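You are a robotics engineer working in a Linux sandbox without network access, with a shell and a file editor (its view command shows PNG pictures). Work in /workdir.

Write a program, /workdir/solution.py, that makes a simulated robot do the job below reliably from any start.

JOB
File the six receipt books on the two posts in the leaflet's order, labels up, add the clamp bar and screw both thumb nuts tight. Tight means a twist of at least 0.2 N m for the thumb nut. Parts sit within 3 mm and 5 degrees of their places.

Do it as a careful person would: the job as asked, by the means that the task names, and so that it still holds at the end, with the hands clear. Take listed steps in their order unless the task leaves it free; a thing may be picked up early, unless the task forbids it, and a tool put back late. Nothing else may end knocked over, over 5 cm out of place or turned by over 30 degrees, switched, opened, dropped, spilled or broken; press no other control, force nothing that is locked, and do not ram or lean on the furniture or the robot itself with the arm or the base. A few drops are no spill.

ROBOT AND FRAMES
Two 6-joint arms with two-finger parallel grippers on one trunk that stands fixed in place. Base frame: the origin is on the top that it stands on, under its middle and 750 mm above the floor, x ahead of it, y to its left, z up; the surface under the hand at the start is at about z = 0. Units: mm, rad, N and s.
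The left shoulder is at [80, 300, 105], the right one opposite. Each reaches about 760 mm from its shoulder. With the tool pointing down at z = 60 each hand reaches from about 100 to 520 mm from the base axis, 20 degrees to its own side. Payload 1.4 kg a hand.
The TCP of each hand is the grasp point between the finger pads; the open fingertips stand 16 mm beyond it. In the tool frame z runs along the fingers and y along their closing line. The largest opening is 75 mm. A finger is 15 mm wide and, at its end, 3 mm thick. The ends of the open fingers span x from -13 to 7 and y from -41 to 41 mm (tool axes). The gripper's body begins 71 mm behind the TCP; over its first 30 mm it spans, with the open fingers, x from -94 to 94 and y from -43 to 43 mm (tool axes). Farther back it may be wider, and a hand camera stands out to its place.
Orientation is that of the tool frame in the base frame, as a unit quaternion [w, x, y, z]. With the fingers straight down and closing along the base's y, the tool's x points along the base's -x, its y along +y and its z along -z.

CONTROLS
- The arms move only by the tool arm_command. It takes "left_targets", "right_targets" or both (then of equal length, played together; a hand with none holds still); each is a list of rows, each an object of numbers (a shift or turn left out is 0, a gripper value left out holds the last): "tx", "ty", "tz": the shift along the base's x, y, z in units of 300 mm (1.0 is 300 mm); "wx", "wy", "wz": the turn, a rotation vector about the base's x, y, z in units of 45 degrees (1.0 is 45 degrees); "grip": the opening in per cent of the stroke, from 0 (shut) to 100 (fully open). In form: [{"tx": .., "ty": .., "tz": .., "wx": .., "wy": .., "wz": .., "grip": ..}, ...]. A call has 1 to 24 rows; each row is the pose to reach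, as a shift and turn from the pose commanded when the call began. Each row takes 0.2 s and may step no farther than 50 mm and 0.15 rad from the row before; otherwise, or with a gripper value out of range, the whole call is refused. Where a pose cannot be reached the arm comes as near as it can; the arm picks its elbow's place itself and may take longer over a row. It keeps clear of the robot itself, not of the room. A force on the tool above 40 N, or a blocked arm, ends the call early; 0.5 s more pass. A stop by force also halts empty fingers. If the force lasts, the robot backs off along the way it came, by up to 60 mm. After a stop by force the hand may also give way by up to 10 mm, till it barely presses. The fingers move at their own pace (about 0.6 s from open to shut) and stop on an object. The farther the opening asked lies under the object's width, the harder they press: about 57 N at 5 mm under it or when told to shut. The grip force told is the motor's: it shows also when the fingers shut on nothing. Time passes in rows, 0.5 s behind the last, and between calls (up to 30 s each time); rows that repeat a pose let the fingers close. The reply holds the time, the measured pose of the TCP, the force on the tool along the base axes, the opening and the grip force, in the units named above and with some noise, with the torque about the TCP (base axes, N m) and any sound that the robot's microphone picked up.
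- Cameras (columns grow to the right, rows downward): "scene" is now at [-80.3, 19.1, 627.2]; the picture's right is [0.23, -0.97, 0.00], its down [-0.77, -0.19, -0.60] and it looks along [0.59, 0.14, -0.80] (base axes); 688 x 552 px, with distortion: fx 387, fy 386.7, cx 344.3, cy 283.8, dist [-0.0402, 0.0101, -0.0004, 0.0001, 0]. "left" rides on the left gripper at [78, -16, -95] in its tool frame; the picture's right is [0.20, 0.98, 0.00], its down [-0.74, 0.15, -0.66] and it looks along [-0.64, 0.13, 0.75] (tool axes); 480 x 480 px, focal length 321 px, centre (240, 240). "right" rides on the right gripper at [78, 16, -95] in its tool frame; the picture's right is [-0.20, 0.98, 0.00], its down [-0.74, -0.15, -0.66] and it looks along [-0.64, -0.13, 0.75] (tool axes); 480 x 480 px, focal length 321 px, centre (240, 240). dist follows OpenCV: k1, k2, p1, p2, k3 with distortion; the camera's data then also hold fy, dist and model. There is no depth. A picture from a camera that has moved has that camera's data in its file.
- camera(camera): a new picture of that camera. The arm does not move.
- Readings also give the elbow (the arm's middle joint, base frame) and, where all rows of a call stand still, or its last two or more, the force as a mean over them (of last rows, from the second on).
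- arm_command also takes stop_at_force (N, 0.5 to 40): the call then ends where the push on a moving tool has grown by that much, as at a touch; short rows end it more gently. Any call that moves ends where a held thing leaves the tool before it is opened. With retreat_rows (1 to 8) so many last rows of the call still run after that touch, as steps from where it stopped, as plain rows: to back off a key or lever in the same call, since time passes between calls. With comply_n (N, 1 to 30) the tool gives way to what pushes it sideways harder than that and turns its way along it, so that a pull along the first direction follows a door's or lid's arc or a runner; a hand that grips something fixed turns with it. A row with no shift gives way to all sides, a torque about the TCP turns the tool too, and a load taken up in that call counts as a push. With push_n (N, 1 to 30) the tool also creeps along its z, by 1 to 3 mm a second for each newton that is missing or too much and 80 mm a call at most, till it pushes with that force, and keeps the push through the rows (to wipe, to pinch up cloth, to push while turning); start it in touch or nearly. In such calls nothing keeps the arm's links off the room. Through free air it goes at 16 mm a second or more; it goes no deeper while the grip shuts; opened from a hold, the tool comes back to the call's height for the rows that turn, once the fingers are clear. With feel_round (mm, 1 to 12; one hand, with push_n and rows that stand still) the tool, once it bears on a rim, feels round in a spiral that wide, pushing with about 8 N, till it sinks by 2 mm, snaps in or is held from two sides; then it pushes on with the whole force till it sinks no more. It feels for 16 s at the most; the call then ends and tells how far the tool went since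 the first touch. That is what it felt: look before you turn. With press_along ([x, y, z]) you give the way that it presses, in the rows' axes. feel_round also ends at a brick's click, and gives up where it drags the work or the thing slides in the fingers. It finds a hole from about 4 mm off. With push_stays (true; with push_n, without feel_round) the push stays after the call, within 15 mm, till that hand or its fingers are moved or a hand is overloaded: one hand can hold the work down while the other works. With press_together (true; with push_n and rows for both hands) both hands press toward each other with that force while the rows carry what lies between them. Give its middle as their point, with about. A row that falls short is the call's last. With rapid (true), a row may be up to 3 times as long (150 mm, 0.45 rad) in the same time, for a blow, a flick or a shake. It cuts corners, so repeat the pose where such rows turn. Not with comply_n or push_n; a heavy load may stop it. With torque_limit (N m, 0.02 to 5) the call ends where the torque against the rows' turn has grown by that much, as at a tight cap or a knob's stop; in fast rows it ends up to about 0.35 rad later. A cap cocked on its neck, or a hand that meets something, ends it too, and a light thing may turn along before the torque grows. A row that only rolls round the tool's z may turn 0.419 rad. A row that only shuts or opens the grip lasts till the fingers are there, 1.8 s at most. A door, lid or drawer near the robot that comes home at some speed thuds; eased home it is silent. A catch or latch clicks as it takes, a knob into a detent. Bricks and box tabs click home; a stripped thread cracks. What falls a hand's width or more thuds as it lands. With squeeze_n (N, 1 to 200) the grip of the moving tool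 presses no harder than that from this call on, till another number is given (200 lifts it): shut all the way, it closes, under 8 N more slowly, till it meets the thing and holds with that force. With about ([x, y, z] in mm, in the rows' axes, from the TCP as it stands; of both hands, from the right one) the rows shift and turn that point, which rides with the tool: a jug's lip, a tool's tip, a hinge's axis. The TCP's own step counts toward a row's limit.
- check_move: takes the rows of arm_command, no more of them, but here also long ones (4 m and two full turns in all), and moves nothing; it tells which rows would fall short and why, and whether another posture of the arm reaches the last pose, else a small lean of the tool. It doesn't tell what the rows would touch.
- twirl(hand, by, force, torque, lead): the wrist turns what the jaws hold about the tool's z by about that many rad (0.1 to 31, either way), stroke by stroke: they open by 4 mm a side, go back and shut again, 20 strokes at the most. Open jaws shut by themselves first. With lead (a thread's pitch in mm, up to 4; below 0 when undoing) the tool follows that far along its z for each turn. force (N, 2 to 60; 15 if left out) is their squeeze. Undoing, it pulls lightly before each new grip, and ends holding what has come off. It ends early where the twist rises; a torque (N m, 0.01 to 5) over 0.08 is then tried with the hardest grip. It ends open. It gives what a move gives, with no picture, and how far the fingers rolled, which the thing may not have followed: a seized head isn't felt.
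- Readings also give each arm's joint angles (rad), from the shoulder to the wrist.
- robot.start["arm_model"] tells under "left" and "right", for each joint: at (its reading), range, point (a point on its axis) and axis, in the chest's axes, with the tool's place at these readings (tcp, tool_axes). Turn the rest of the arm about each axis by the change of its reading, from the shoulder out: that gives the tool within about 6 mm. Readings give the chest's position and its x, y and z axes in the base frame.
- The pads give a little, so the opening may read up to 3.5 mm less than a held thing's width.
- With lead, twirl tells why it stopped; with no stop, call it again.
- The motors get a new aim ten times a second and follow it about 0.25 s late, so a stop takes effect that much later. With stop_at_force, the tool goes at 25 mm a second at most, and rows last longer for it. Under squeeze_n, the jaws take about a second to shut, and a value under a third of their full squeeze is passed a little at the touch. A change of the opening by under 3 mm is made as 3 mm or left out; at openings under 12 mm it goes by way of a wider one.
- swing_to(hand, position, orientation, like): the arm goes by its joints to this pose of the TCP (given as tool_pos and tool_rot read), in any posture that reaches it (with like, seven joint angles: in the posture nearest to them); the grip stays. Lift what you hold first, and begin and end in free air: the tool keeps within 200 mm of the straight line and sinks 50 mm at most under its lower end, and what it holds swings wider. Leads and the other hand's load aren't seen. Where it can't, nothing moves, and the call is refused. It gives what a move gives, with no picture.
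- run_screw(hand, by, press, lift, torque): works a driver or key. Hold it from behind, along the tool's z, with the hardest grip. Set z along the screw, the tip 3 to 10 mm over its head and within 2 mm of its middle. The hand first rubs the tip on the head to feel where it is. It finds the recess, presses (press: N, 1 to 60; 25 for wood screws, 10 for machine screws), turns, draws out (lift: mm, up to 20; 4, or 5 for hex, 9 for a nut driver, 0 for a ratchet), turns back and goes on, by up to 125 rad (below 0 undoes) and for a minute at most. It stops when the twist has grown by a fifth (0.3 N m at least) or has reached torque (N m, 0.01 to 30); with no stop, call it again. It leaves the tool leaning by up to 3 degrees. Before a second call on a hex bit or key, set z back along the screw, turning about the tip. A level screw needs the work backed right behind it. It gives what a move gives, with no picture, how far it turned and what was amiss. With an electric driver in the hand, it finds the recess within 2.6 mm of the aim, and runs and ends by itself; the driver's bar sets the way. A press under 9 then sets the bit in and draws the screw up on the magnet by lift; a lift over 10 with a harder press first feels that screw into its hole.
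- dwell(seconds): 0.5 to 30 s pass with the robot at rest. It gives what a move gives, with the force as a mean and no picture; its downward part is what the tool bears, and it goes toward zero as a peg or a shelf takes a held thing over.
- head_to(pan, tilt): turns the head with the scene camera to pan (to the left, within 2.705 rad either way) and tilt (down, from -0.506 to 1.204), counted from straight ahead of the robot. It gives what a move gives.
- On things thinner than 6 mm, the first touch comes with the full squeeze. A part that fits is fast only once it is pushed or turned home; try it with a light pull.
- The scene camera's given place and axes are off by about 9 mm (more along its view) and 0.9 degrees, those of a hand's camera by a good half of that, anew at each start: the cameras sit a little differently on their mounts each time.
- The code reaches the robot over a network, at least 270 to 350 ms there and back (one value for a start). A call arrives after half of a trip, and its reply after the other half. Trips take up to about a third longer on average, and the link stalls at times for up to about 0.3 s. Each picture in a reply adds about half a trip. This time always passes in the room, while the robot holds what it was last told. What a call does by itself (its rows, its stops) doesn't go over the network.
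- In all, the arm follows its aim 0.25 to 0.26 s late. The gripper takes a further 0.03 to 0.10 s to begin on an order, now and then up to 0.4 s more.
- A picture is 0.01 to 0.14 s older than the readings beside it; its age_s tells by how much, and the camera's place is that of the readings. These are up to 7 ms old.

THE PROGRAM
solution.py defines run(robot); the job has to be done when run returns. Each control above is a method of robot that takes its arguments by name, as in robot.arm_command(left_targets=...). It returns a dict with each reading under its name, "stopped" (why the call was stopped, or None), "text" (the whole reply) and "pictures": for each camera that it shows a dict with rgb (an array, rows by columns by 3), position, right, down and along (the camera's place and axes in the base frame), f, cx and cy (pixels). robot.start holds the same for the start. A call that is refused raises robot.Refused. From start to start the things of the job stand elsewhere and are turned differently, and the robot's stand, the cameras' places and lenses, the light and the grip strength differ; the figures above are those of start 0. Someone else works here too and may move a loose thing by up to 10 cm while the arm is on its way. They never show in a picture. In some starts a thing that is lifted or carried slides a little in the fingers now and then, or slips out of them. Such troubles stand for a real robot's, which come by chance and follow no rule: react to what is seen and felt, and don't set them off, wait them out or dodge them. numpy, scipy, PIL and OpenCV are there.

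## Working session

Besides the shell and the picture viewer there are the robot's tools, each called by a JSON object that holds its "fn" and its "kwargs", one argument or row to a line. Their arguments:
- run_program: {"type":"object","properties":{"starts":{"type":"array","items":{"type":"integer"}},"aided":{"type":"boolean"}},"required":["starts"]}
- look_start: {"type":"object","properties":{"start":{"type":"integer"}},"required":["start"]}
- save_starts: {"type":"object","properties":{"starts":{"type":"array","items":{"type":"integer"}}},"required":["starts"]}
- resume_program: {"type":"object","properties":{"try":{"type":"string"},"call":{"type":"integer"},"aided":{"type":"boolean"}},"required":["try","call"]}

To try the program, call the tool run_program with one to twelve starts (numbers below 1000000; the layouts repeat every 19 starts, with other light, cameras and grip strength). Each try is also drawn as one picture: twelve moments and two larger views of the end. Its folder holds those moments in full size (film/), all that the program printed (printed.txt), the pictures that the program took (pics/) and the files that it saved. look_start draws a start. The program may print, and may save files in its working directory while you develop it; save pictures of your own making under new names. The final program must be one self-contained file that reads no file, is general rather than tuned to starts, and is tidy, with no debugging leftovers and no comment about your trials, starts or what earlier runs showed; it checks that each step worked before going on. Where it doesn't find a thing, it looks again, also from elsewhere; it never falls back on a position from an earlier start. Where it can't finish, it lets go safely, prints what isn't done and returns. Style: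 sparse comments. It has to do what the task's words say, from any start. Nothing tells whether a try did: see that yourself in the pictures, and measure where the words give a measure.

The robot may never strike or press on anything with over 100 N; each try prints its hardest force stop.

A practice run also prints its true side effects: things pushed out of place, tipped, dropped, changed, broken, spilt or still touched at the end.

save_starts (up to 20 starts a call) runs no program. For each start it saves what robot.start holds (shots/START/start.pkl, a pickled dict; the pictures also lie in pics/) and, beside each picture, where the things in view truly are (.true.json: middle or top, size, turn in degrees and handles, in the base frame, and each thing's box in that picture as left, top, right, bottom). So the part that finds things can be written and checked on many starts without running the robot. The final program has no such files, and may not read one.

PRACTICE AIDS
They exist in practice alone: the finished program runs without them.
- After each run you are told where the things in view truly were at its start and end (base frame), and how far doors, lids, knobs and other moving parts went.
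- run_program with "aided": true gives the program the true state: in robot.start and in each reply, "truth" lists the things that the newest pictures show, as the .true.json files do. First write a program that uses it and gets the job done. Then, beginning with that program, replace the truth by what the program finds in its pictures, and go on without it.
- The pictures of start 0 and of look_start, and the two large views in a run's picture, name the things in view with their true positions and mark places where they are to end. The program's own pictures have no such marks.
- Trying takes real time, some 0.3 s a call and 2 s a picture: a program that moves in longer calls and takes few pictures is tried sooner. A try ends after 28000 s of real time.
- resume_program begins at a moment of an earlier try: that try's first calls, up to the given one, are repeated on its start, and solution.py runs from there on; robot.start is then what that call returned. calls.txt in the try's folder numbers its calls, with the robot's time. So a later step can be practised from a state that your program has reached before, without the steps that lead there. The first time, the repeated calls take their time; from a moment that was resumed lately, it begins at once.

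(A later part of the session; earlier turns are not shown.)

```bash
cd /workdir && cat src/10_geom.py src/20_arm.py src/60_desk.py
```

```text
"""Files six receipt books on a two-post base, adds the clamp bar and tightens both thumb nuts."""
import itertools
from collections import namedtuple
from contextlib import suppress

import cv2
import numpy as np
from numpy.linalg import norm
from scipy.optimize import least_squares
from scipy.spatial.transform import Rotation

rad = np.radians
X, Y, Z = np.eye(3)


def rot(v):
    return cv2.Rodrigues(np.array(v, float))[0]


def rotvec(R):
    return Rotation.from_matrix(R).as_rotvec()


def pose(p=(0, 0, 0), R=None):
    T = np.eye(4)
    T[:3, 3] = p
    if R is not None:
        T[:3, :3] = R
    return T


def turn(v):
    return pose(R=rot(v))


def inv(T):
    return pose(-T[:3, :3].T @ T[:3, 3], T[:3, :3].T)


def apply(T, P):
    return np.asarray(P, float) @ T[:3, :3].T + T[:3, 3]


def unit(v):
    return v / (norm(v, axis=-1, keepdims=True) + 1e-12)


def ortho(R):
    U, _, V = np.linalg.svd(R)
    return U @ V


def wrap(a):
    return (a + np.pi) % (2 * np.pi) - np.pi


def yaw_of(T):
    return np.arctan2(T[1, 0], T[0, 0])


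def tilt_of(T):
    return np.arccos(np.clip(T[2, 2], -1, 1))


def flat(x, y, z, yaw):
    return pose([x, y, z], rot(Z * yaw))


def grounded(T):
    return flat(*T[:2, 3], 0, yaw_of(T))


def gap(A, B):
    """Shift and turn, in the outer frame's axes, that take A to B."""
    return np.r_[B[:3, 3] - A[:3, 3], rotvec(B[:3, :3] @ A[:3, :3].T)]


def moved(T, x):
    return pose(T[:3, 3] + x[:3], rot(x[3:6]) @ T[:3, :3])


def raised(T, dz):
    return pose(Z * dz) @ T


CORNERS = np.array(list(itertools.product((0, 1), repeat=3)))


def corners(lo, hi):
    return np.where(CORNERS, hi, lo).astype(float)


DOWN = pose(R=np.diag([-1.0, 1.0, -1.0]))


def downward(p, yaw, pitch=0.0):
    """Tool pose with the camera looking toward yaw; a positive pitch leans the fingers that way."""
    return pose(p) @ turn(Z * yaw) @ turn(-Y * pitch) @ DOWN


class Failed(Exception):
    """A step did not work and may be tried anew."""


JOINTS = [0, 1, 3, 4, 5, 6]
OPEN = 75.0
CAMERA_AT = {'left': [77.7, -16.2, -94.7], 'right': [77.7, 16.2, -94.7]}


class Arm:
    """One arm. Poses are true ones: the readings corrected by the calibration."""

    def __init__(self, robot, side):
        self.robot, self.side = robot, side
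        start = robot.start
        model, chest = start['arm_model'][side], np.array(start['chest position'])
        self.home = np.array(model['at'])[JOINTS]
        self.limits = np.array(model['range'])[JOINTS]
        self.points = np.array(model['point'])[JOINTS] + chest
        self.axes = unit(np.array(model['axis'])[JOINTS])
        self.tool = pose(np.array(model['tcp']) + chest, ortho(np.array(model['tool_axes']).T))
        self.foot = self.points[0, :2]
        self.offsets, self.shift = np.zeros(6), np.zeros(3)
        self.cast = np.ones(3)
        self.held, self.taken_at = {}, None
        self.note(start)
        camera = camera_pose(start['pictures'][side])
        self.given_mount = pose(CAMERA_AT[side], self.read[:3, :3].T @ camera[:3, :3])
        self.mount = self.given_mount.copy()
        self.camera_shifts = [camera[:3, 3] - (self.read @ self.given_mount)[:3, 3]]

    def chain(self, q):
        """Tool pose at these joint angles, and its Jacobian."""
        T, axes, points = np.eye(4), [], []
        for axis, point, angle in zip(self.axes, self.points, q - self.home):
            axes.append(T[:3, :3] @ axis)
            points.append(apply(T, point))
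            R = rot(axis * angle)
            T = T @ pose(point - R @ point, R)
        T, axes = T @ self.tool, np.array(axes)
        return T, np.vstack([np.cross(axes, T[:3, 3] - points).T, axes.T])

    def angles(self, T, q):
        scale = np.array([1, 1, 1, 200, 200, 200])
        for _ in range(16):
            now, J = self.chain(q)
            error, J = gap(now, T) * scale, J * scale[:, None]
            if norm(error) < 0.03:
                return q
            step = np.linalg.solve(J.T @ J + 10 * np.eye(6), J.T @ error)
            q = q + step * min(1, 0.6 / abs(step).max())
        return None

    def solve(self, T, margin=0.03):
        """Joint angles that reach a true pose, or None."""
        T = pose(-self.shift) @ T
        x, y = apply(T, [-44, 0, -165])[:2] - self.foot
        azimuth = np.arctan2(y, x)
        if np.hypot(x, y) > 530:
            return None
        across = rot(Z * azimuth) @ Y
        roll = np.arctan2(T[:3, 0] @ across, T[:3, 1] @ across)
        q = self.home.copy()
        q[0], q[5] = azimuth * np.sign(self.axes[0, 2]), -roll * np.sign(self.axes[5, 2])
        q = self.angles(T, q)
        if q is None:
            return None
        q = q - self.offsets
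        return q if self.room(q) > margin else None

    def room(self, q):
        """How far the joints are from their ends and the elbow from straight."""
        return min((q - self.limits[:, 0]).min(), (self.limits[:, 1] - q).min(), (q[2] - 0.35) / 2)

    def reach(self, T, most=50):
        """Joint angles for a pose, with the fingers leaning outward as far as that needs."""
        out = unit(np.r_[T[:2, 3] - self.foot, 0])
        for lean in range(0, most + 1, 3):
            q = self.solve(moved(T, np.r_[0, 0, 0, np.cross(out, Z) * rad(lean)]))
            if q is not None:
                return q
        return None

    def cramped(self, q):
        """Whether the hand is so near an arm's foot or the head's mast that it may meet them."""
        P = apply(self.pose_at(q), [[0, 0, 0], [-44, 0, -100]])[:, :2]
        return any(norm(P - self.foot * [1, side] * abs(side), axis=1).min() < 170 for side in (-1, 0, 1))

    def pose_at(self, q):
        return pose(self.shift) @ self.chain(q + self.offsets)[0]

    def note(self, reply):
        def get(name):
            return np.array(reply[f'{self.side}_{name}'], float)

        self.read = pose(get('tool_pos'), Rotation.from_quat(np.roll(get('tool_rot'), -1)).as_matrix())
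        rough = get('joint angles')[JOINTS]
        fine = self.angles(self.read, rough)
        self.q = rough if fine is None else fine
        self.opening, self.squeeze = float(get('opening')), float(get('grasp_force'))
        return reply

    @property
    def pose(self):
        return self.pose_at(self.q)

    def targets(self, steps, grip=None):
        rows = [dict(zip(('tx', 'ty', 'tz', 'wx', 'wy', 'wz'), np.r_[step[:3] / 300, step[3:] / rad(45)].tolist()))
                for step in steps]
        if grip is not None:
            for row, opening in zip(rows, np.broadcast_to(grip, len(rows))):
                row['grip'] = float(np.clip(opening / OPEN * 100, 0, 100))
        return {f'{self.side}_targets': rows}

    def rows(self, steps, grip=None, **options):
        """Runs shifts and turns counted from the present command; returns why it was stopped, if it was."""
        try:
            reply = self.note(self.robot.arm_command(**self.targets(steps, grip), **options))
        except self.robot.Refused as refusal:
            return str(refusal)
        return reply['stopped'] or ('out of reach' if 'out of reach' in reply['text'] else None)

    def allows(self, path):
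        """Whether the robot finds that the arm keeps clear of its body along these joint angles."""
        steps, count = [np.zeros(6)], 24 // len(path)
        for a, b in zip([self.q] + path, path):
            for i in range(count):
                step = gap(self.read, self.chain(a + (b - a) * (i + 1) / count)[0])
                if norm(step[3:] - steps[-1][3:]) > np.pi:
                    step[3:] -= 2 * np.pi * unit(step[3:])
                steps.append(step)
        return 'fall short' not in self.robot.check_move(**self.targets(steps[1:]))['text']

    def follow(self, path, speed=35, grip=None, **options):
        """Moves through joint angles at speed mm a row; returns why it was stopped, if it was."""
        poses, last = [], self.q
        for q in path:
            rates = np.array([self.chain(last + (q - last) * s)[1] @ (q - last) for s in (0, 0.5, 1)])
            count = int(max(norm(rates[:, :3], axis=1).max() / speed, norm(rates[:, 3:], axis=1).max() / 0.12)) + 1
            poses += [self.chain(last + (q - last) * (i + 1) / count)[0] for i in range(count)]
            last = q
        for i in range(0, len(poses), 24):
            stopped = self.rows([gap(self.read, T) for T in poses[i:i + 24]], grip, **options)
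            if stopped:
                return stopped
        return None

    def glide(self, T, speed=15, **options):
        """Moves in a straight line."""
        start = self.pose
        step = gap(start, T)
        count = int(norm(step[:3]) / 20) + 1
        path = [self.reach(moved(start, step * (i + 1) / count)) for i in range(count)]
        if any(q is None for q in path):
            raise Failed('out of reach')
        stopped = self.follow(path, speed, **options)
        if stopped:
            raise Failed(stopped)

    def step_to(self, T):
        """The row that leads to a true pose near by."""
        q = self.reach(T)
        if q is None:
            raise Failed('out of reach')
        return gap(self.read, self.chain(q)[0])

    def settle(self, T, tolerance=0.6, passes=3):
        """Works off what friction leaves of a move, ending each pass in a fading shake that frees the joints."""
        for i in range(passes):
            error = gap(self.pose, T)
            if i and norm(error[:2]) < tolerance and abs(error[2]) < 2 * tolerance and norm(error[3:]) < rad(tolerance):
                break
            step, lead = self.step_to(T), int(max(norm(error[:3]) / 10, norm(error[3:]) / 0.08)) + 1
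            if lead > 12:
                self.glide(T)
                continue
            rows = [step * (k + 1) / lead for k in range(lead)]
            stopped = self.rows(rows + [step + circling(k / 4, 2.5 * (1 - k / 10)) for k in range(11)])
            if stopped:
                raise Failed(stopped)

    def grip(self, opening, **options):
        self.rows([np.zeros(6)], opening, **options)

    def look(self):
        picture = self.robot.camera(camera=self.side)['pictures'][self.side]
        camera = camera_pose(picture)
        self.camera_shifts.append(camera[:3, 3] - (self.read @ self.given_mount)[:3, 3])
        read = pose(-np.median(self.camera_shifts, 0)) @ camera @ inv(self.given_mount)
        q = self.angles(read, self.q)
        if q is not None:
            self.read, self.q = read, q
        return picture


def circling(turns, radius):
    return np.r_[radius * np.cos(2 * np.pi * turns), radius * np.sin(2 * np.pi * turns), 0, 0, 0, 0]


def camera_pose(picture):
    return pose(picture['position'], ortho(np.array([picture[k] for k in ('right', 'down', 'along')]).T))


def hand_boxes(opening):
    fingers = [np.sort(np.array([[x, opening / 2, z0], [8, opening / 2 + thick, z1]]) * [1, side, 1], 0)
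               for x, thick, z0, z1 in ((-7, 4, 6, 16), (-14, 6, -4, 6), (-25, 10, -16, -4), (-48, 20, -40, -16),
                                        (-75, 28, -71, -40)) for side in (-1, 1)]
    return np.array(fingers + [[[-94, -55, -200], [94, 55, -71]]])


def distance_to_boxes(P, boxes):
    outside = np.maximum(np.maximum(boxes[:, 0] - P[:, None], P[:, None] - boxes[:, 1]), 0)
    return np.sqrt((outside ** 2).sum(2).min()) if len(P) else np.inf


class Desk:
    """What is known of the things on the desk, and how to move and look among them."""

    def __init__(self, robot):
        self.robot = robot
        self.arms = [Arm(robot, side) for side in ('left', 'right')]
        self.base, self.bar = Base(), Bar()
        self.nuts = [Nut('first', -POST_X), Nut('second', POST_X)]
        self.parts = [*BOOKS, self.bar, *self.nuts]
        self.places, self.examined, self.decoys, self.last_seen = {}, set(), [], {}
        self.overview, self.head_error = None, np.eye(4)
        self.spots_seen = [(450, -270), (450, 270)]
        self.set_borders()

    def obstacles(self, *without):
        return np.vstack([np.zeros((0, 3))] + [apply(T, part.cloud()) for part, T in self.places.items()
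                                               if part not in without])

    def clearance(self, tool, opening, points, held=None, floor=0):
        """Distance of the hand and what it holds from the points, the desk top and the work area's borders."""
        near = points[norm(points - apply(tool, [0, 0, -50]), axis=1) < 200]
        room = 60
        for T, boxes in [(tool, hand_boxes(opening))] + [(tool @ H, part.boxes) for part, H in (held or {}).items()]:
            x, y, z = apply(T, boxes[:, CORNERS, [0, 1, 2]].reshape(-1, 3)).T
            beside = np.max([np.minimum(y - self.sides[0], self.sides[1] - y) + 0.6 * z, z - 110, 250 - x], 0)
            room = min(room, distance_to_boxes(apply(inv(T), near), boxes), z.min() - floor, beside.min(),
                       (self.far_edge + 0.5 * z - x).min())
        return room

    def make_room(self, arm):
        for other in self.arms:
            if other is not arm:
                self.park(other)

    def permits(self, arm, path):
        """Whether the hand keeps clear of the robot's own body on a way that ends near it."""
        if not arm.cramped(path[-1]):
            return True
        self.make_room(arm)
        return arm.allows(path)

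    def travel(self, arm, goal, opening=None):
        self.make_room(arm)
        self.go(arm, goal, opening)

    def go(self, arm, goal, opening):
        """Goes to joint angles by the lowest way that keeps clear of things."""
        if goal is None:
            raise Failed('out of reach')
        points, ends = self.obstacles(), (arm.pose, arm.pose_at(goal))
        width = max(arm.opening, opening or 0)
        rooms = [self.clearance(T, width, points, arm.held) for T in ends]
        ways = []
        for height, radius in itertools.product(range(0, 221, 20), (0, 190)):
            path = []
            for T in ends:
                out = np.r_[T[:2, 3] - arm.foot, 0]
                shift = Z * max(0, height - T[2, 3]) + unit(out) * max(0, radius - norm(out))
                if norm(shift) > 3:
                    path.append(arm.reach(pose(shift) @ T))
            path.append(goal)
            if any(q is None for q in path) or radius and all(norm(T[:2, 3] - arm.foot) > radius for T in ends):
                continue
            steps = [a + (b - a) * s for a, b in zip([arm.q] + path, path)
                     for s in np.linspace(0, 1, int(abs(b - a).max() / 0.05) + 2)]
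            spare = min(self.clearance(T, width, points, arm.held) + 2
                        - min(30, *[room + 0.25 * norm((T - end)[:3, 3]) for room, end in zip(rooms, ends)])
                        for T in map(arm.pose_at, steps))
            if spare > max([-20] + [way[0] for way in ways]) and (not any(map(arm.cramped, steps)) or arm.allows(path)):
                ways.append((spare, path))
                if spare >= 0:
                    break
        if not ways:
            raise Failed('no clear way')
        path = ways[-1][1]
        stopped = arm.follow([q for q in path[:-1] for _ in (0, 1)] + [goal], 25 if arm.held else 35, opening)
        if stopped:
            raise Failed(stopped)

    def park(self, arm):
        side = np.sign(arm.foot[1])
        T = downward([140, 500 * side, 150], rad(68) * side)
        if norm(arm.pose[:3, 3] - T[:3, 3]) > 60:
            self.go(arm, arm.reach(T), None if arm.held else OPEN)

    def look(self, arm):
        view = View(arm.look(), arm.pose @ arm.mount)
        view.cover_hand(arm.pose, arm.opening)
        view.solids = {part: arm.pose @ H for part, H in arm.held.items()}
        return view.balance(arm.cast)

    def viewpoint(self, arm, P, swing, distance, pitch=0, lean=0, margin=25):
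        """Joint angles that show P clear of the fingers, with the camera swung round from straight outward."""
        out, points = unit(np.r_[P[:2] - arm.foot, 0]), self.obstacles()
        for farther, more in itertools.product((0, 40, 80), (0, 10, -10, 20, -20, 30, 40)):
            T = downward([0, 0, 0], np.arctan2(out[1], out[0]) + rad(swing), rad(pitch))
            T = turn(np.cross(out, Z) * rad(lean + more)) @ T
            T = pose(P - apply(T @ arm.mount, unit(np.array([0, -0.35, 1])) * (distance + farther))) @ T
            q = arm.solve(T, 0.06)
            if q is not None and self.clearance(T, OPEN, points) > margin and self.permits(arm, [q]):
                return q
        return None

    def over_base(self, P, margin):
        return self.base in self.places and (abs(apply(inv(self.places[self.base]), P)[:2]) - [95, 45]).max() < margin

    def buried(self, view, P):
        """Whether the stack stands between the camera and a point."""
        if not self.base.filed:
            return False
        P, eye = apply(inv(self.places[self.base]), [P, view.eye])
        return behind(P[None], eye, [-77, -29, -30], [77, 26, self.base.top - 3])[0]

    def candidates(self, view, part, marks, within, keep=1):
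        """Fits of the part near some marks, best first, without those that have proved false."""
        spots = [P * [1, 1, 0] for P in patches(view, part, (self.base.top - PLATE) * (part is self.base))]
        if part in self.last_seen:
            spots = [P for P in patches(view, part, self.base.top - BOARD) if self.over_base(P, 10)][:3] + spots
        spots = [P for P in spots if not len(marks) or norm(marks - P[:2], axis=1).min() < within]
        taken = [(other, T[:2, 3]) for other, T in self.places.items() if other is not part] + self.decoys
        taken += [(other, apply(self.places[self.base], other.seats[0][:3, 3])[:2]) for other in self.base.filed]
        fits = [fit for P in spots[:8] for fit in match(view, part, P)[:keep]
                if fit.score > 0.35 and (part is self.base or not self.buried(view, apply(fit.T, part.middle)))]
        taken = [xy for other, xy in taken if other.kind == part.kind]
        fits = [fit for fit in fits if all(norm(xy - fit.T[:2, 3]) >= 15 for xy in taken)]
        return sorted(fits, key=lambda fit: -fit.score)

    def survey(self):
        """Finds the base and the loose parts with the head camera, and notes those that have moved."""
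        for arm in self.arms:
            self.park(arm)
        picture = self.robot.camera(camera='scene')['pictures']['scene']
        view = self.overview = View(picture, self.head_error @ camera_pose(picture))
        view.balance(colour_cast([view]))
        busy = self.base.filed + [part for arm in self.arms for part in arm.held]
        loose = [self.base] + [part for part in self.parts if part not in busy]
        for part in sorted(loose, key=lambda part: (part.AREA < 1000, part not in self.places)):
            T = self.places.get(part)
            if T is None or not search(view, part, [T], 6, 1.5)[0][0] > 0.25:
                marks = [S[:2, 3] for other, S in self.places.items() if other.AREA > 1000 > part.AREA]
                fits = self.candidates(view, part, np.array(marks), 250)
                if fits and (T is None or norm(gap(T, fits[0].T)[:2]) > 12):
                    self.places[part] = T = fits[0].T
                    self.examined.discard(part)
            if T is not None:
                for box in part.boxes:
                    view.cover(apply(T, corners(*box)), 0)
        view.blocked[:] = 0
        self.set_borders()

    def set_borders(self):
        """The desk is taken to be free as far as parts have been seen to lie."""
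        self.spots_seen += [self.places[part][:2, 3] for part in self.examined if part in self.places]
        x, y = np.array(self.spots_seen + [T[:2, 3] for T in self.places.values()]).T
        self.far_edge, self.sides = x.max() + 80, (y.min() - 110, y.max() + 110)

    def calibrate(self):
        """Looks at the books and the base in many postures to learn where the hands and cameras truly are."""
        marks = [part for part in [self.base, *BOOKS] if part in self.places]
        looks, tips, rough = [], {}, dict(self.places)
        for arm in self.arms:
            books = sorted(marks[1:], key=lambda part: abs(norm(self.places[part][:2, 3] - arm.foot) - 230))
            far = min(books, key=lambda part: abs(norm(self.places[part][:2, 3] - arm.foot) - 380))
            plan = [(books[0], 200, [(0, -15), (80, 0), (-80, 0)]), (far, 200, [(-60, 0), (0, 25), (60, 0)]),
                    (self.base, 260, [(75, 0), (0, 15), (-75, 0)])]
            views = []
            for part, distance, angles in plan:
                for swing, lean in angles:
                    q = self.viewpoint(arm, apply(self.places[part], Z * 20), swing, distance, 0, lean, 45)
                    if q is not None:
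                        self.travel(arm, q, OPEN)
                        views.append(View(arm.look(), arm.pose @ arm.mount))
                        views[-1].cover_hand(arm.pose, OPEN, 20)
                        looks.append((arm, arm.q, views[-1]))
            if len(views) < 3:
                raise Failed('too few views')
            arm.cast = colour_cast(views)
            seen = finger_tips([view.balance(arm.cast) for view in views], arm)
            if seen is not None:
                tips[arm] = seen
        for span, grow in ((44, 20), (12, 3)):
            sightings = []
            for arm, q, view in looks:
                view.T, view.blocked[:] = arm.pose_at(q) @ arm.mount, 0
                view.cover_hand(arm.pose_at(q), OPEN, grow)
                for part in marks:
                    T = self.places[part]
                    share = len(shown(view, part, T)) / len(outline_in(view, part, T))
                    if share > 0.55 and norm(T[:3, 3] - view.eye) < 380:
                        guesses = [T @ turn(Z * rad(a)) for a in (-5, 0, 5)]
                        fit = Fit([view], part, search(view, part, guesses, span, 4, 1)[0][1])
                        if fit.score > 0.6:
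                            sightings.append((arm, q, part, inv(view.T) @ fit.T, fit.covariance(0.5, 0.12)))
            log('sightings', [(s[0].side[0], s[2].name[:3]) for s in sightings])
            if any(sum(s[0] is arm for s in sightings) < 3 for arm in self.arms):
                raise Failed('too few sightings')
            calibrate(self.arms, tips, sightings, self.places)
        self.examined = {s[2] for s in sightings}
        self.align_head(rough, self.examined)

    def align_head(self, rough, known):
        """Corrects the head camera by the parts whose places are now known, and the other places with it."""
        view, given = self.overview, self.overview.T
        pixels = np.vstack([view.project(apply(rough[part], part.corners()[:8])) for part in known])
        points = np.vstack([apply(self.places[part], part.corners()[:8]) for part in known])
        others = {part: view.project(apply(T, part.middle)) for part, T in rough.items() if part not in known}

        def misfit(x):
            view.T = moved(given, x)
            return np.r_[(view.project(points) - pixels).ravel(), x / [9, 9, 9, 0.02, 0.02, 0.02]]

        view.T = moved(given, least_squares(misfit, np.zeros(6), loss='soft_l1', x_scale='jac').x)
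        self.head_error = view.T @ inv(given) @ self.head_error
        for part, uv in others.items():
            self.places[part] = pose(view.ground(uv, 14) - apply(rough[part], part.middle)) @ rough[part]

    def views_of(self, P, distance, pitch):
        """Two views of a point from different sides."""
        for arm in sorted(self.arms, key=lambda arm: norm(P[:2] - arm.foot)):
            views = []
            for swings in ((45, 70, 20), (-45, -70, -20, 0)):
                goals = (self.viewpoint(arm, P, swing, distance, pitch) for swing in swings)
                q = next((q for q in goals if q is not None), None)
                with suppress(Failed):
                    self.travel(arm, q, None if arm.held else OPEN)
                    views.append(self.look(arm))
            if views:
                return views
        return []

    def examine(self, part, P, again=True):
        """Looks closely at how a part near P lies; tells whether it is there."""
        views = self.views_of(P, *part.LOOK)
        guesses = [fit.T for view in views for fit in self.candidates(view, part, P[None, :2], 130, 3)[:4]]
        guesses += [levelled(T, part.middle) for T in guesses[:1] if tilt_of(T) < rad(35)]
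        if part is self.bar:
            guesses += [T for view in views for T in trace(view, part, P)]
        if (part in self.last_seen or part is self.base) and self.over_base(P, 0):
            guesses += [T for view in views[:1]
                        for T in edge_search(view, part, [self.places[self.base] @ part.seats[0]], 6, 9, 1.5, 2)]
        found = [fit_together(views, part, T) for T in guesses]
        log('   examine', part.name, P, *[f'\n        {s:.2f} {show(T)}' for s, T in sorted(found, key=lambda f: -f[0])[:4]])
        score, T = max(found, key=lambda f: f[0], default=(0, None))
        if again and score > 0.8 * part.SURE and norm((apply(T, part.middle) - P)[:2]) > 25:
            return self.examine(part, apply(T, part.middle), False)
        if score > part.SURE:
            self.places[part] = grounded(T) if part is self.base else T
            self.examined.add(part)
            self.set_borders()
        return part in self.examined

    def locate(self, part):
        """Makes sure that it is known how a part lies."""
        if part in self.examined:
            return
        self.decoys = []
        last = self.last_seen.get(part, np.array([400, 0, 0]))
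        if part in self.last_seen and self.over_base(last, 30):
            self.places.pop(part, None)
            if self.examine(part, apply(self.places[self.base], part.seats[0][:3, 3])):
                return
        for _ in range(3):
            if part not in self.places:
                self.survey()
            if part not in self.places:
                break
            if self.examine(part, apply(self.places[part], part.middle)):
                return
            if part is self.base:
                break
            self.decoys.append((part, self.places.pop(part)[:2, 3]))
        self.decoys = []
        grid = np.array(list(itertools.product((180, 330, 480), range(-450, 451, 150), [12])), float)
        for P in [np.r_[last[:2], 12]] + sorted(grid, key=lambda P: norm((P - last)[:2])):
            if self.sides[0] < P[1] < self.sides[1] and self.examine(part, P):
                return
        raise Failed('it is nowhere to be seen')

    def bare_levels(self):
        """For the heights of the desk and the boards: how far the overview shows them bare around given points."""
        view, levels = self.overview, {}
        for z in (0, BOARD):
            P = np.stack(np.meshgrid(np.arange(0, 600, 4), np.arange(-600, 600, 4), [z], indexing='ij'), -1)[:, :, 0]
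            pixels = sample(view.image, view.project(P))
            grey = np.uint8(pixels.mean(2).clip(0, 255))
            plain = (cv2.absdiff(grey, cv2.medianBlur(grey, 9)) < (28 if z else 12)) & (grey > 70) & (grey < 215)
            bare = np.uint8(plain & (off_colour(pixels, BOARD_COLOUR) < 0.06 if z else off_colour(pixels) < 0.035))
            bare = cv2.morphologyEx(bare & in_work_area(P), cv2.MORPH_CLOSE, np.ones((2, 2), np.uint8))
            room = 4 * cv2.distanceTransform(bare, cv2.DIST_L2, 3)
            levels[z] = lambda Q, room=room: sample(room, (Q[None, :, 1::-1] + [600, 0]) / 4)[0]
        return levels
```

```bash
cd /workdir && sed -n '/calibrated/,/CHECKPOINT.*January/p' runs/029_start279/debug.txt | cut -c1-200 | head -120; cat src/40_parts.py
```

```text
  42   90.3 CHECKPOINT 42 calibrated
  42   90.3 calib left [ 0.51 -0.44  0.14 -1.08  0.75 -0.45] [-3.69 -1.07 -1.23] [ 0.   7.8  0.7 -0.5  0.6 -0. ]
  42   90.3 calib right [ 0.39 -0.26  0.13  0.29  2.09  0.29] [ 1.83  4.57 -3.69] [ 1.7  0.1 -6.7 -0.1 -0.   0. ]
  42   90.3 place base (412.3,-80.8,0.2) yaw -79.1 up [-0.05 -0.15] True
  42   90.3 place January book (316.8,-321.6,8.1) yaw -80.7 up [-0.02  0.03] True
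  42   90.3 place February book (487.1,213.1,8.0) yaw -168.7 up [0.34 0.14] True
  42   90.3 place March book (215.0,234.9,8.0) yaw -67.0 up [-0.   -0.01] True
  42   90.3 place April book (232.6,-332.4,8.3) yaw -84.0 up [-0.01  0.02] True
  42   90.3 place May book (324.7,208.3,7.8) yaw -87.5 up [-0.04 -0.04] True
  42   90.3 place June book (399.1,-311.3,7.6) yaw -84.6 up [-0.01  0.07] True
  42   90.3 place clamp bar (501.2,103.7,2.0) yaw 101.4 up [ 3.16 -0.74] False
  42   90.3 place first thumb nut (459.5,-231.7,4.5) yaw -6.2 up [ -2.51 -16.41] False
  42   90.3 place second thumb nut (498.4,-388.4,7.4) yaw -121.5 up [-36.3   22.29] False
  42   90.3 January book (316.8,-321.6,8.1) yaw -80.7 up [-0.02  0.03] right 2.9 [ 0.  0. 19.] [ 0.  0. -1.] direct
  44   95.5    refit January book 0.97 223 [ 0.5  0.1  1.1  0.8  0.4 -0.3]
  46   97.3    refit January book 0.97 226 [ 0.3 -0.2 -0.9 -0.2 -0.1 -0. ]
  50  107.4    at grasp [ 0.4  0.7  0.1  0.1  0.3 -0.3]
  51  108.9    opening 47.7 36.8
  53  110.5    hold 0.93 192 [ 1.  -0.   0.4  0.5  0.3  0.1] 47.7 36.5 0.0
  53  110.5    shift [-54.   -10.44  -0.08]
  56  117.9    hold 0.91 192 [ 0.1  0.  -0.1 -0.1  0.2 -0. ] 47.7 36.4 0.0
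  56  117.9    base 0.62 213 [0.2 0.6 0.2 0.2 0.6 0.1]
  56  117.9    base 0.62 213 [0.2 0.6 0.2 0.2 0.6 0.1]
  56  117.9    posts 0.65 170 [ 0.   0.   0.1  0.  -0.   0.1]
  57  122.2 FAILED January book stopped in row 6 (right hand): the held thing left the tool; the commanded pose is now the measured one
  67  142.0    examine January book [412.58 -80.14  16.  ] 
        0.95 (392.0,-84.6,16.8) yaw -78.3 up [-0.51 -0.22] 
        0.95 (392.0,-84.6,16.8) yaw -78.3 up [-0.52 -0.2 ] 
        0.95 (392.0,-84.6,16.8) yaw -78.3 up [-0.52 -0.21] 
        0.95 (392.0,-84.6,16.8) yaw -78.3 up [-0.52 -0.21]
  69  148.8 January book (392.0,-84.6,16.8) yaw -78.3 up [-0.51 -0.22] right 6.6 [55.  0. 19.] [ 0.  0. -1.] RELAY
  71  154.4    refit January book 0.97 146 [ 0.1  1.8  1.1 -0.  -1.3  0.4]
  73  156.3    refit January book 0.98 151 [ 0.7 -0.2  0.1  0.3  0.1 -0.1]
  77  165.8    at grasp [-0.6 -0.2 -0.6  0.   0.4 -0.1]
  78  167.4    opening 47.4 40.5
  80  170.7    hold 0.95 130 [-0.3  0.7  1.2 -1.6  0.6  0.4] 47.4 40.5 0.0
  83  179.3    laid (240.0,-60.0,0.0) yaw -0.4 up [ 0. -0.] [ 0.2  0.1  3.3  0.1 -0.1 -0. ] [-0.9 -0.4  5.9]
  85  182.3 January book (240.2,-59.9,-0.3) yaw -0.4 up [-0. -0.] right 2.9 [ 0.  0. 19.] [ 0.  0. -1.] direct
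  87  183.8    refit January book 0.95 222 [-0.2 -0.1  3.7  0.8  1.5  0.3]
  89  185.7    refit January book 0.95 231 [ 0.2  0.3 -0.4  0.  -0.1  0. ]
  93  195.5    at grasp [ 0.1 -0.3  0.2 -0.2  0.  -0.3]
  94  197.2    opening 47.7 37.4
  96  198.8    hold 0.87 194 [-0.4  0.2 -0.4 -0.7  1.2  0.3] 47.7 37.3 0.0
  96  198.8 FAILED January book it cannot be filed as it is held
 100  209.7 FAILED January book stopped in row 19 (right hand): the held thing left the tool; the commanded pose is now the measured one
 109  224.2    examine January book [ 293.14 -385.54   21.06] 
        0.95 (290.8,-384.9,17.7) yaw -42.1 up [8.24 0.62] 
        0.95 (290.8,-384.9,17.7) yaw -42.1 up [8.24 0.62] 
        0.95 (290.8,-384.9,17.7) yaw -42.1 up [8.25 0.62] 
        0.95 (290.8,-384.9,17.7) yaw -42.1 up [8.22 0.62]
 109  224.2 January book (290.8,-384.9,17.7) yaw -42.1 up [8.24 0.62] right 2.9 [ 0.  0. 19.] [ 0.  0. -1.] direct
 111  227.0    refit January book 0.95 223 [0.1 1.  1.1 0.  0.6 0. ]
 113  228.9    refit January book 0.95 224 [ 0.2  0.2 -0.6 -0.1 -0.2 -0.1]
 117  239.3    at grasp [-0.9  0.8 -0.   0.1  0.1 -0.2]
 118  240.8    opening 47.7 36.7
 120  242.4    hold 0.92 193 [ 0.7  0.1  0.4 -0.2  0.1  0.2] 47.7 37.4 0.0
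 120  242.4 FAILED January book it cannot be filed as it is held
 126  251.1    hold 0.91 193 [ 0.   0.  -0.1 -0.1  0.1 -0. ] 47.7 37.2 0.0
 127  254.8 FAILED January book stopped in row 6 (right hand): the held thing left the tool; the commanded pose is now the measured one
 136  268.1    examine January book [ 209.72 -472.44   14.23] 
        0.94 (209.8,-472.9,8.0) yaw -55.3 up [ 1.59 -4.31] 
        0.94 (209.8,-472.9,8.0) yaw -55.3 up [ 1.59 -4.3 ] 
        0.94 (209.8,-472.9,8.0) yaw -55.3 up [ 1.59 -4.31] 
        0.94 (209.8,-472.9,8.0) yaw -55.3 up [ 1.59 -4.29]
 136  268.1 January book (209.8,-472.9,8.0) yaw -55.3 up [ 1.59 -4.31] right 2.9 [ 0.  0. 19.] [ 0.  0. -1.] direct
 138  271.3    refit January book 0.96 223 [0.4 0.7 0.8 0.1 0.3 0.2]
 140  273.2    refit January book 0.96 226 [ 0.6 -0.2 -0.3 -0.  -0.3 -0.1]
 144  283.4    at grasp [-0.9  0.1  0.7  0.1 -0.  -0.1]
 145  284.9    opening 47.7 38.2
 147  286.5    hold 0.91 187 [ 1.1  0.1 -0.3 -0.  -0.1 -0. ] 47.7 38.3 0.0
 147  286.5    shift [-53.96 -10.63   0.  ]
 150  296.1    hold 0.94 186 [ 0.   0.  -0.  -0.2  0.   0. ] 47.7 38.2 0.0
 150  296.1    base 0.6 213 [-0.5  0.8  0.6  0.2  0.7 -0.1]
 150  296.1    base 0.6 213 [-0.6  0.8 -0.1 -0.1  0.4  0.2]
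 150  296.1    posts 0.61 170 [ 0.6 -0.4  0.5 -0.   0.  -0.4]
 152  304.9       peck [0. 0.] [-0.98 -0.65] [-9.54 -9.43] [-0.1  0.2 -0.1] [9.5 3.8 2.5]
 154  306.4    hold 0.89 188 [ 0.  -0.1 -0.1  0.3  0.1  0. ] 47.7 37.9 0.0
 154  306.4       sunk [  0.68  -0.59 -18.58] [  0.68  -0.94 -18.44]
 155  310.2    down [-0.7  0.5  4.6  0.1  0.3  0.1] [-0.1 -0.2  0.6]
 158  314.4    seated 1.0 [ 0.5 -0.1  3.1  0.3  1.7 -0. ]
 158  314.4 CHECKPOINT 158 January book


# Sizes in mm. Each part's frame has its origin in its underside, x along its length and z up.
POST_X, POST_Y, POST_RADIUS, POST_TOP = 40.0, 14.0, 2.2, 103.0
BOARD, PLATE, BOOK, BAR = 8.0, 16.0, 12.0, 4.0
STACK = PLATE + 6 * BOOK
STEEPEST = rad([50, 38, 0])
NUT_OPENING, NUT_TRAVEL, THREAD_PITCH, HARDEST = 36.0, 4.3, 0.8, 200.0


def resting(rolls, yaws, middle):
    """Poses about the origin, a list for each of the rolls: (angle about the part's x, height of its middle)."""
    return [[flat(0, 0, z, rad(yaw)) @ turn(X * rad(roll)) @ pose(-Z * middle) for yaw in yaws] for roll, z in rolls]


def fingertips_at(P, yaw, pitch):
    return downward(P, yaw, pitch) @ pose(-Z * FINGER_TIP[2])


class Grasp:
    """A tool pose in the part's frame.

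    fits tells whether the part can be filed from it, squared how the closing fingers turn the part."""

    def __init__(self, tool, width, cost, fits=True, squared=np.eye(4)):
        self.tool, self.held = squared @ tool, inv(tool)
        self.width, self.cost, self.fits = width, cost, fits


class Part:
    POLISH, LEVEL, LOOK, SQUEEZE = (30, 30, 6, 6, 6, 10), 4, (240, 0), 40.0
    SLACK, VAGUE = (8, 8, 8, 6, 6, 6), 0.0

    @property
    def kind(self):
        return self.name

    @property
    def middle(self):
        return self.boxes[0].mean(0)

    def corners(self):
        return np.vstack([corners(*box) for box in self.boxes])

    def cloud(self):
        """Points about 10 mm apart that fill the part."""
        grids = [np.meshgrid(*[np.linspace(a, b, int((b - a) / 12) + 2) for a, b in box.T]) for box in self.boxes]
        return np.vstack([np.reshape(grid, (3, -1)).T for grid in grids])

    def grasp_frame(self, T):
        return levelled(T, self.middle) if tilt_of(T) < rad(self.LEVEL) else T

    def bottom(self, T):
        return apply(T, self.corners())[:, 2].min()

    def settled(self, T):
        """The upright pose that the part is meant to fall into when it is set down at T."""
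        upright = levelled(T, self.middle)
        return raised(upright, self.bottom(T) - upright[2, 3])


class Book(Part):
    AREA, STEP, SPAN, SURE, UPRIGHT = 4000, 3.0, 24, 0.55, rad(25)
    HOLES, PLAY = [[-POST_X, POST_Y, 0], [POST_X, POST_Y, 0]], 1.8
    LYING = resting([(0, BOARD)], range(0, 360, 10), 0)

    def __init__(self, index, month, tint):
        self.name, self.tint, self.tab = f'{month} book', tint, -60.0 + 24 * index
        self.seats = [pose([0, 0, PLATE + BOOK * index])]
        self.boxes = np.array([[[-75, -24, 0], [75, 24, BOOK]], [[self.tab - 11, -29, 8], [self.tab + 11, -24, BOOK]]])
        x, y0, y1, z = 55.5, -19.1, 5.1, BOOK
        front = line([-75, -24, z], [75, -24, z], Y)
        self.face = np.vstack([
            line([-x, y0, z], [x, y0, z], -Y), line([-x, y1, z], [x, y1, z], Y),
            line([-x, y0, z], [-x, y1, z], -X, 2), line([x, y0, z], [x, y1, z], X, 2),
            ring([-POST_X, POST_Y, z], 3.2, True), ring([POST_X, POST_Y, z], 3.2, True),
            line([-75, -24, z], [-75, 24, z], X), line([75, -24, z], [75, 24, z], -X),
            front[abs(front[:, 0] - self.tab) > 18]])

    def colour(self, view):
        return view.tinted(*self.tint)

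    def outline(self, eye):
        if eye[1] < 24:
            return np.vstack([self.face, line([-75, 24, BOOK], [75, 24, BOOK], -Y)])
        ends = [line([x, 24, 0], [x, 24, BOOK], -np.sign(x) * X) for x in (-75, 75) if unit(eye - Y * 24)[1] > 0.3]
        return np.vstack([self.face, line([-75, 24, 0], [75, 24, 0], -Y), *ends])

    def grasps(self, T):
        return [Grasp(fingertips_at([x, 0, 3 + abs(pitch) / 15], yaw, rad(pitch)), 48, abs(x) / 15 + abs(pitch) / 8,
                      abs(x) < 45)
                for x in (0, -16, 16, -28, 28, -40, 40, -55, 55) if abs(x - self.tab) > 27
                for yaw in (0, np.pi) for pitch in (0, 10, -10, 20, -20, 30)]


class Posts:
    """What shows of the posts, in the base's frame."""

    def __init__(self, base):
        self.base, self.colour = base, base.colour

    def outline(self, eye):
        edges = []
        for x in (-POST_X, POST_X):
            foot, top = np.array([[x, POST_Y, PLATE + 4], [x, POST_Y, POST_TOP - POST_RADIUS]])
            side = unit(np.cross(Z, eye - top))
            up = unit(np.cross(eye - top, side))
            edges += [rod_side(foot, top, POST_RADIUS, eye, s * side, 2, False) for s in (-1, 1)]
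            for a in rad([-50, -25, 0, 25, 50]):
                out = up * np.cos(a) + side * np.sin(a)
                edges.append([np.r_[top + POST_RADIUS * out, np.cross(out, unit(eye - top)), -out, 0]])
        return self.base.uncovered(np.vstack(edges), eye)


class Base(Part):
    """The base with all that has been filed on it."""

    name = 'base'
    STEP, SPAN, SURE, LOOK = 3.0, 57, 0.55, (280, 0)
    LYING = resting([(0, 0)], range(0, 360, 10), 0)
    seats = [np.eye(4)]

    def __init__(self):
        self.filed, self.posts = [], Posts(self)
        self.frame = np.array([[[-94.8, -44.7, 2], [94.8, 44.7, PLATE]]] + [
            [[x - 2.5, POST_Y - 2.5, PLATE], [x + 2.5, POST_Y + 2.5, POST_TOP]] for x in (-POST_X, POST_X)])

    @property
    def boxes(self):
        return np.vstack([self.frame] + [part.boxes + part.seats[0][:3, 3] for part in self.filed])

    @property
    def books(self):
        return self.filed[:len(BOOKS)]

    @property
    def top(self):
        """The height of what a part would come to lie on."""
        return PLATE + BOOK * len(self.books)

    @property
    def AREA(self):
        return Book.AREA if self.filed else 14000

    def colour(self, view):
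        return self.books[-1].colour(view) if self.filed else view.dark()

    def uncovered(self, E, eye, first=0, margin=1.5):
        """The samples that the filed parts, from the first on, leave in sight."""
        for part in self.filed[first:]:
            for lo, hi in part.boxes + part.seats[0][:3, 3]:
                E = E[~behind(E[:, :3], eye, lo - margin, hi + margin)]
        return E

    def outline(self, eye):
        edges = [self.uncovered(box_outline(*self.frame[0], 2, eye, 4, not self.filed), eye), self.posts.outline(eye)]
        for i, part in enumerate(self.filed[:len(BOOKS) + 1]):
            at = part.seats[0][:3, 3]
            E = part.outline(eye - at) + np.r_[at, np.zeros(7)]
            E[:, 9] *= part is self.books[-1]
            edges.append(self.uncovered(E, eye, i + 1, 1))
        return np.vstack(edges)


class Bar(Part):
    name = 'clamp bar'
    AREA, STEP, SPAN, SURE, UPRIGHT = 600, 1.5, 12, 0.5, rad(25)
    HOLES, PLAY = [[-POST_X, 0, 0], [POST_X, 0, 0]], 1.4
    POLISH, LOOK = (30, 30, 2, 4, 4, 10), (180, 0)
    SLACK, VAGUE = (0.13, 0.13, 0.13, 0.17, 0.17, 0.17), 0.15
    LYING = resting([(0, 10), (0, 17), (180, 10)], range(0, 180, 6), 10) + resting([(99, 8)], range(0, 360, 6), 10)
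    boxes = np.array([[[-17.3, -5.8, BAR], [17.3, 5.8, 20]], [[-60, -9, 0], [60, 9, BAR]]])
    seats = [flat(0, POST_Y, STACK, yaw) for yaw in (0, np.pi)]

    def colour(self, view):
        return view.dark()

    def outline(self, eye):
        """Faces seen at a slant mirror the desk and hardly show."""
        handle, plate = self.boxes
        if abs(unit(eye)[2]) > 0.3:
            (x, y, _), z = plate[1], BAR * (eye[2] > 0)
            steel = [ring([end, 0, z], 2.95, True, 12, False) for end in (-POST_X, POST_X)]
            for s in (-1, 1):
                steel += [line([-x, s * y, z], [x, s * y, z], -s * Y, 4, False),
                          line([s * x, -y, z], [s * x, y, z], -s * X, 3, False)]
        else:
            steel = [box_outline(*plate, 0.2, eye, 4, False, 0.4)]
        steel, black = np.vstack(steel), box_outline(*handle, 0.1, eye, 2, 2, 0.4)
        return np.vstack([steel[~behind(steel[:, :3], eye, *handle)],
                          black[~behind(black[:, :3], eye, plate[0], plate[1] - Z)]])

    def grasp_frame(self, T):
        """A bar that leans a little is squared up by the closing fingers."""
        roll = np.arctan2(T[2, 1], T[2, 2])
        if abs(roll) > rad(45):
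            return T
        return T @ pose(self.middle) @ turn(-X * roll) @ pose(Z * 7 * abs(roll) - self.middle)

    def grasps(self, T):
        if tilt_of(T) < rad(45):
            return [Grasp(fingertips_at([0, 0, 8.5 + abs(pitch) / 12], yaw, rad(pitch)), 12, abs(pitch) / 8)
                    for yaw in (0, np.pi) for pitch in (0, 10, -10, 20, -20, 30)]
        if tilt_of(T) > rad(145):
            return [Grasp(turn(X * np.pi) @ fingertips_at([0, 0, -9], yaw, rad(pitch)), 18, abs(pitch) / 8, False)
                    for yaw in (0, np.pi) for pitch in (0, 15, -15)]
        up = np.sign(T[2, 1])
        plate, low_edge = pose(Z * BAR / 2) @ turn(-X * up * np.pi / 2), pose(-Y * up * 9)
        return [Grasp(plate @ fingertips_at([x, 0, 0], yaw, rad(pitch)), BAR, abs(x) / 15 + abs(pitch) / 8 + lean / 15,
                      False, low_edge @ turn(-X * up * rad(lean)) @ inv(low_edge))
                for x in (-32, 32, -45, 45) for yaw in (0, np.pi) for pitch in (0, 15, -15) for lean in (0, 9, 18, 27)]


class Nut(Part):
    kind = 'thumb nut'
    AREA, STEP, SPAN, SURE, UPRIGHT = 500, 1.5, 12, 0.5, rad(60)
    HOLES, PLAY = [[0, 0, 0]], 1.1
    POLISH, LEVEL, LOOK, SQUEEZE = (30, 30, 2, 2, 2, 2), 5, (160, 20), HARDEST
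    LYING = (resting([(0, 7.5), (0, 15.5), (180, 7.5)], [0], 7.5)
             + resting([(20, 9), (48, 11), (90, 12.5), (130, 11)], range(0, 360, 30), 7.5))
    RADIUS, HEIGHT, COLLAR, NECK = 12.6, 15.0, 4.85, 7.0
    boxes = np.array([[[-11.5, -11.5, COLLAR], [11.5, 11.5, HEIGHT]], [[-5, -5, 0], [5, 5, COLLAR]]])

    def __init__(self, name, x):
        self.name = f'{name} thumb nut'
        self.seats = [pose([x, POST_Y, STACK + BAR])]

    def colour(self, view):
        return view.tinted(44, 20, 0.6)

    def outline(self, eye):
        def drum(low, high, radius):
            edges = []
            for z, facing in ((high, eye[2] > high), (low, eye[2] < low)):
                E = ring([0, 0, z], radius, False, int(2.6 * radius))
                wall = ((E[:, :3] - eye) * E[:, 6:9]).sum(1) > 0
                E[:, 9] = wall != facing
                edges.append(E[wall | facing])
            if norm(eye[:2]) > 2 * radius:
                edges += [rod_side(Z * low, Z * high, radius, eye, s * np.cross(Z, eye), 2) for s in (-1, 1)]
            return np.vstack(edges)

        def hidden(E, z, radius):
            share = (z - E[:, 2:3]) / (eye[2] - E[:, 2:3] + 1e-9)
            return (share[:, 0] > 0) & (norm((E[:, :3] + (eye - E[:, :3]) * share)[:, :2], axis=1) < radius + 0.4)

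        head, collar = drum(self.COLLAR, self.HEIGHT, self.RADIUS), drum(0, self.COLLAR, self.NECK)
        collar[:, 9] = 0
        if eye[2] < self.COLLAR:
            head = head[~hidden(head, 0, self.NECK)]
        else:
            collar = collar[~hidden(collar, self.COLLAR, self.RADIUS) & (collar[:, 2] < self.COLLAR)]
        hole = ring([0, 0, self.HEIGHT if eye[2] > 0 else 0], 2.5, True, 20, -1)
        return np.vstack([head, collar, hole[:20 * (abs(unit(eye - Z * 7.5)[2]) > 0.2)]])

    def grasp_frame(self, T):
        """A tipped nut's x is turned toward where it leans."""
        if tilt_of(T) < rad(self.LEVEL):
            return levelled(T, self.middle)
        return T @ turn(Z * np.arctan2(-T[2, 1], -T[2, 0]))

    def grasp(self, yaw, pitch):
        return Grasp(fingertips_at([0, 0, 6.5 + abs(pitch) / 20], rad(yaw), rad(pitch)), 25, abs(pitch) / 12)

    def grasps(self, T):
        if tilt_of(T) < rad(self.LEVEL):
            return [self.grasp(yaw, pitch) for yaw in range(0, 360, 20) for pitch in (0, 10, 20, 30, 36, -10)]
        T, grasps = self.grasp_frame(T), []
        ways = [np.arctan2(T[1, 2], T[0, 2])] if tilt_of(T) < rad(165) else rad(np.arange(0, 360, 30))
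        for way, lean, side in itertools.product(ways, rad(np.arange(-18, 39, 7)), (-1, 1)):
            tool = fingertips_at(apply(T, self.middle), way + (side > 0) * np.pi, side * lean) @ pose(Z * 5)
            lowest = apply(tool, corners([-6, 0, 16], [7, 0, 16]))[:, 2].min() - max(0, self.bottom(T))
            if tilt_of(T) - lean < rad(150):
                grasps.append(Grasp(inv(T) @ raised(tool, max(0, 3 - lowest)), 25, abs(tilt_of(T) - lean) * 4, False))
        return grasps


def levelled(T, point):
    """The pose stood upright about a point of the part."""
    upright = turn(unit(np.cross(T[:3, 2], Z)) * tilt_of(T)) @ pose(R=T[:3, :3])
    return pose(apply(T, point)) @ upright @ pose(-point)


BOOKS = [Book(i, month, tint) for i, (month, tint) in enumerate([
    ('January', (219, 22, 0.35)), ('February', (47, 10, 0.57)), ('March', (139, 30, 0.3)),
    ('April', (3, 11, 0.45)), ('May', (268, 24, 0.22)), ('June', (24, 9, 0.6))])]
```

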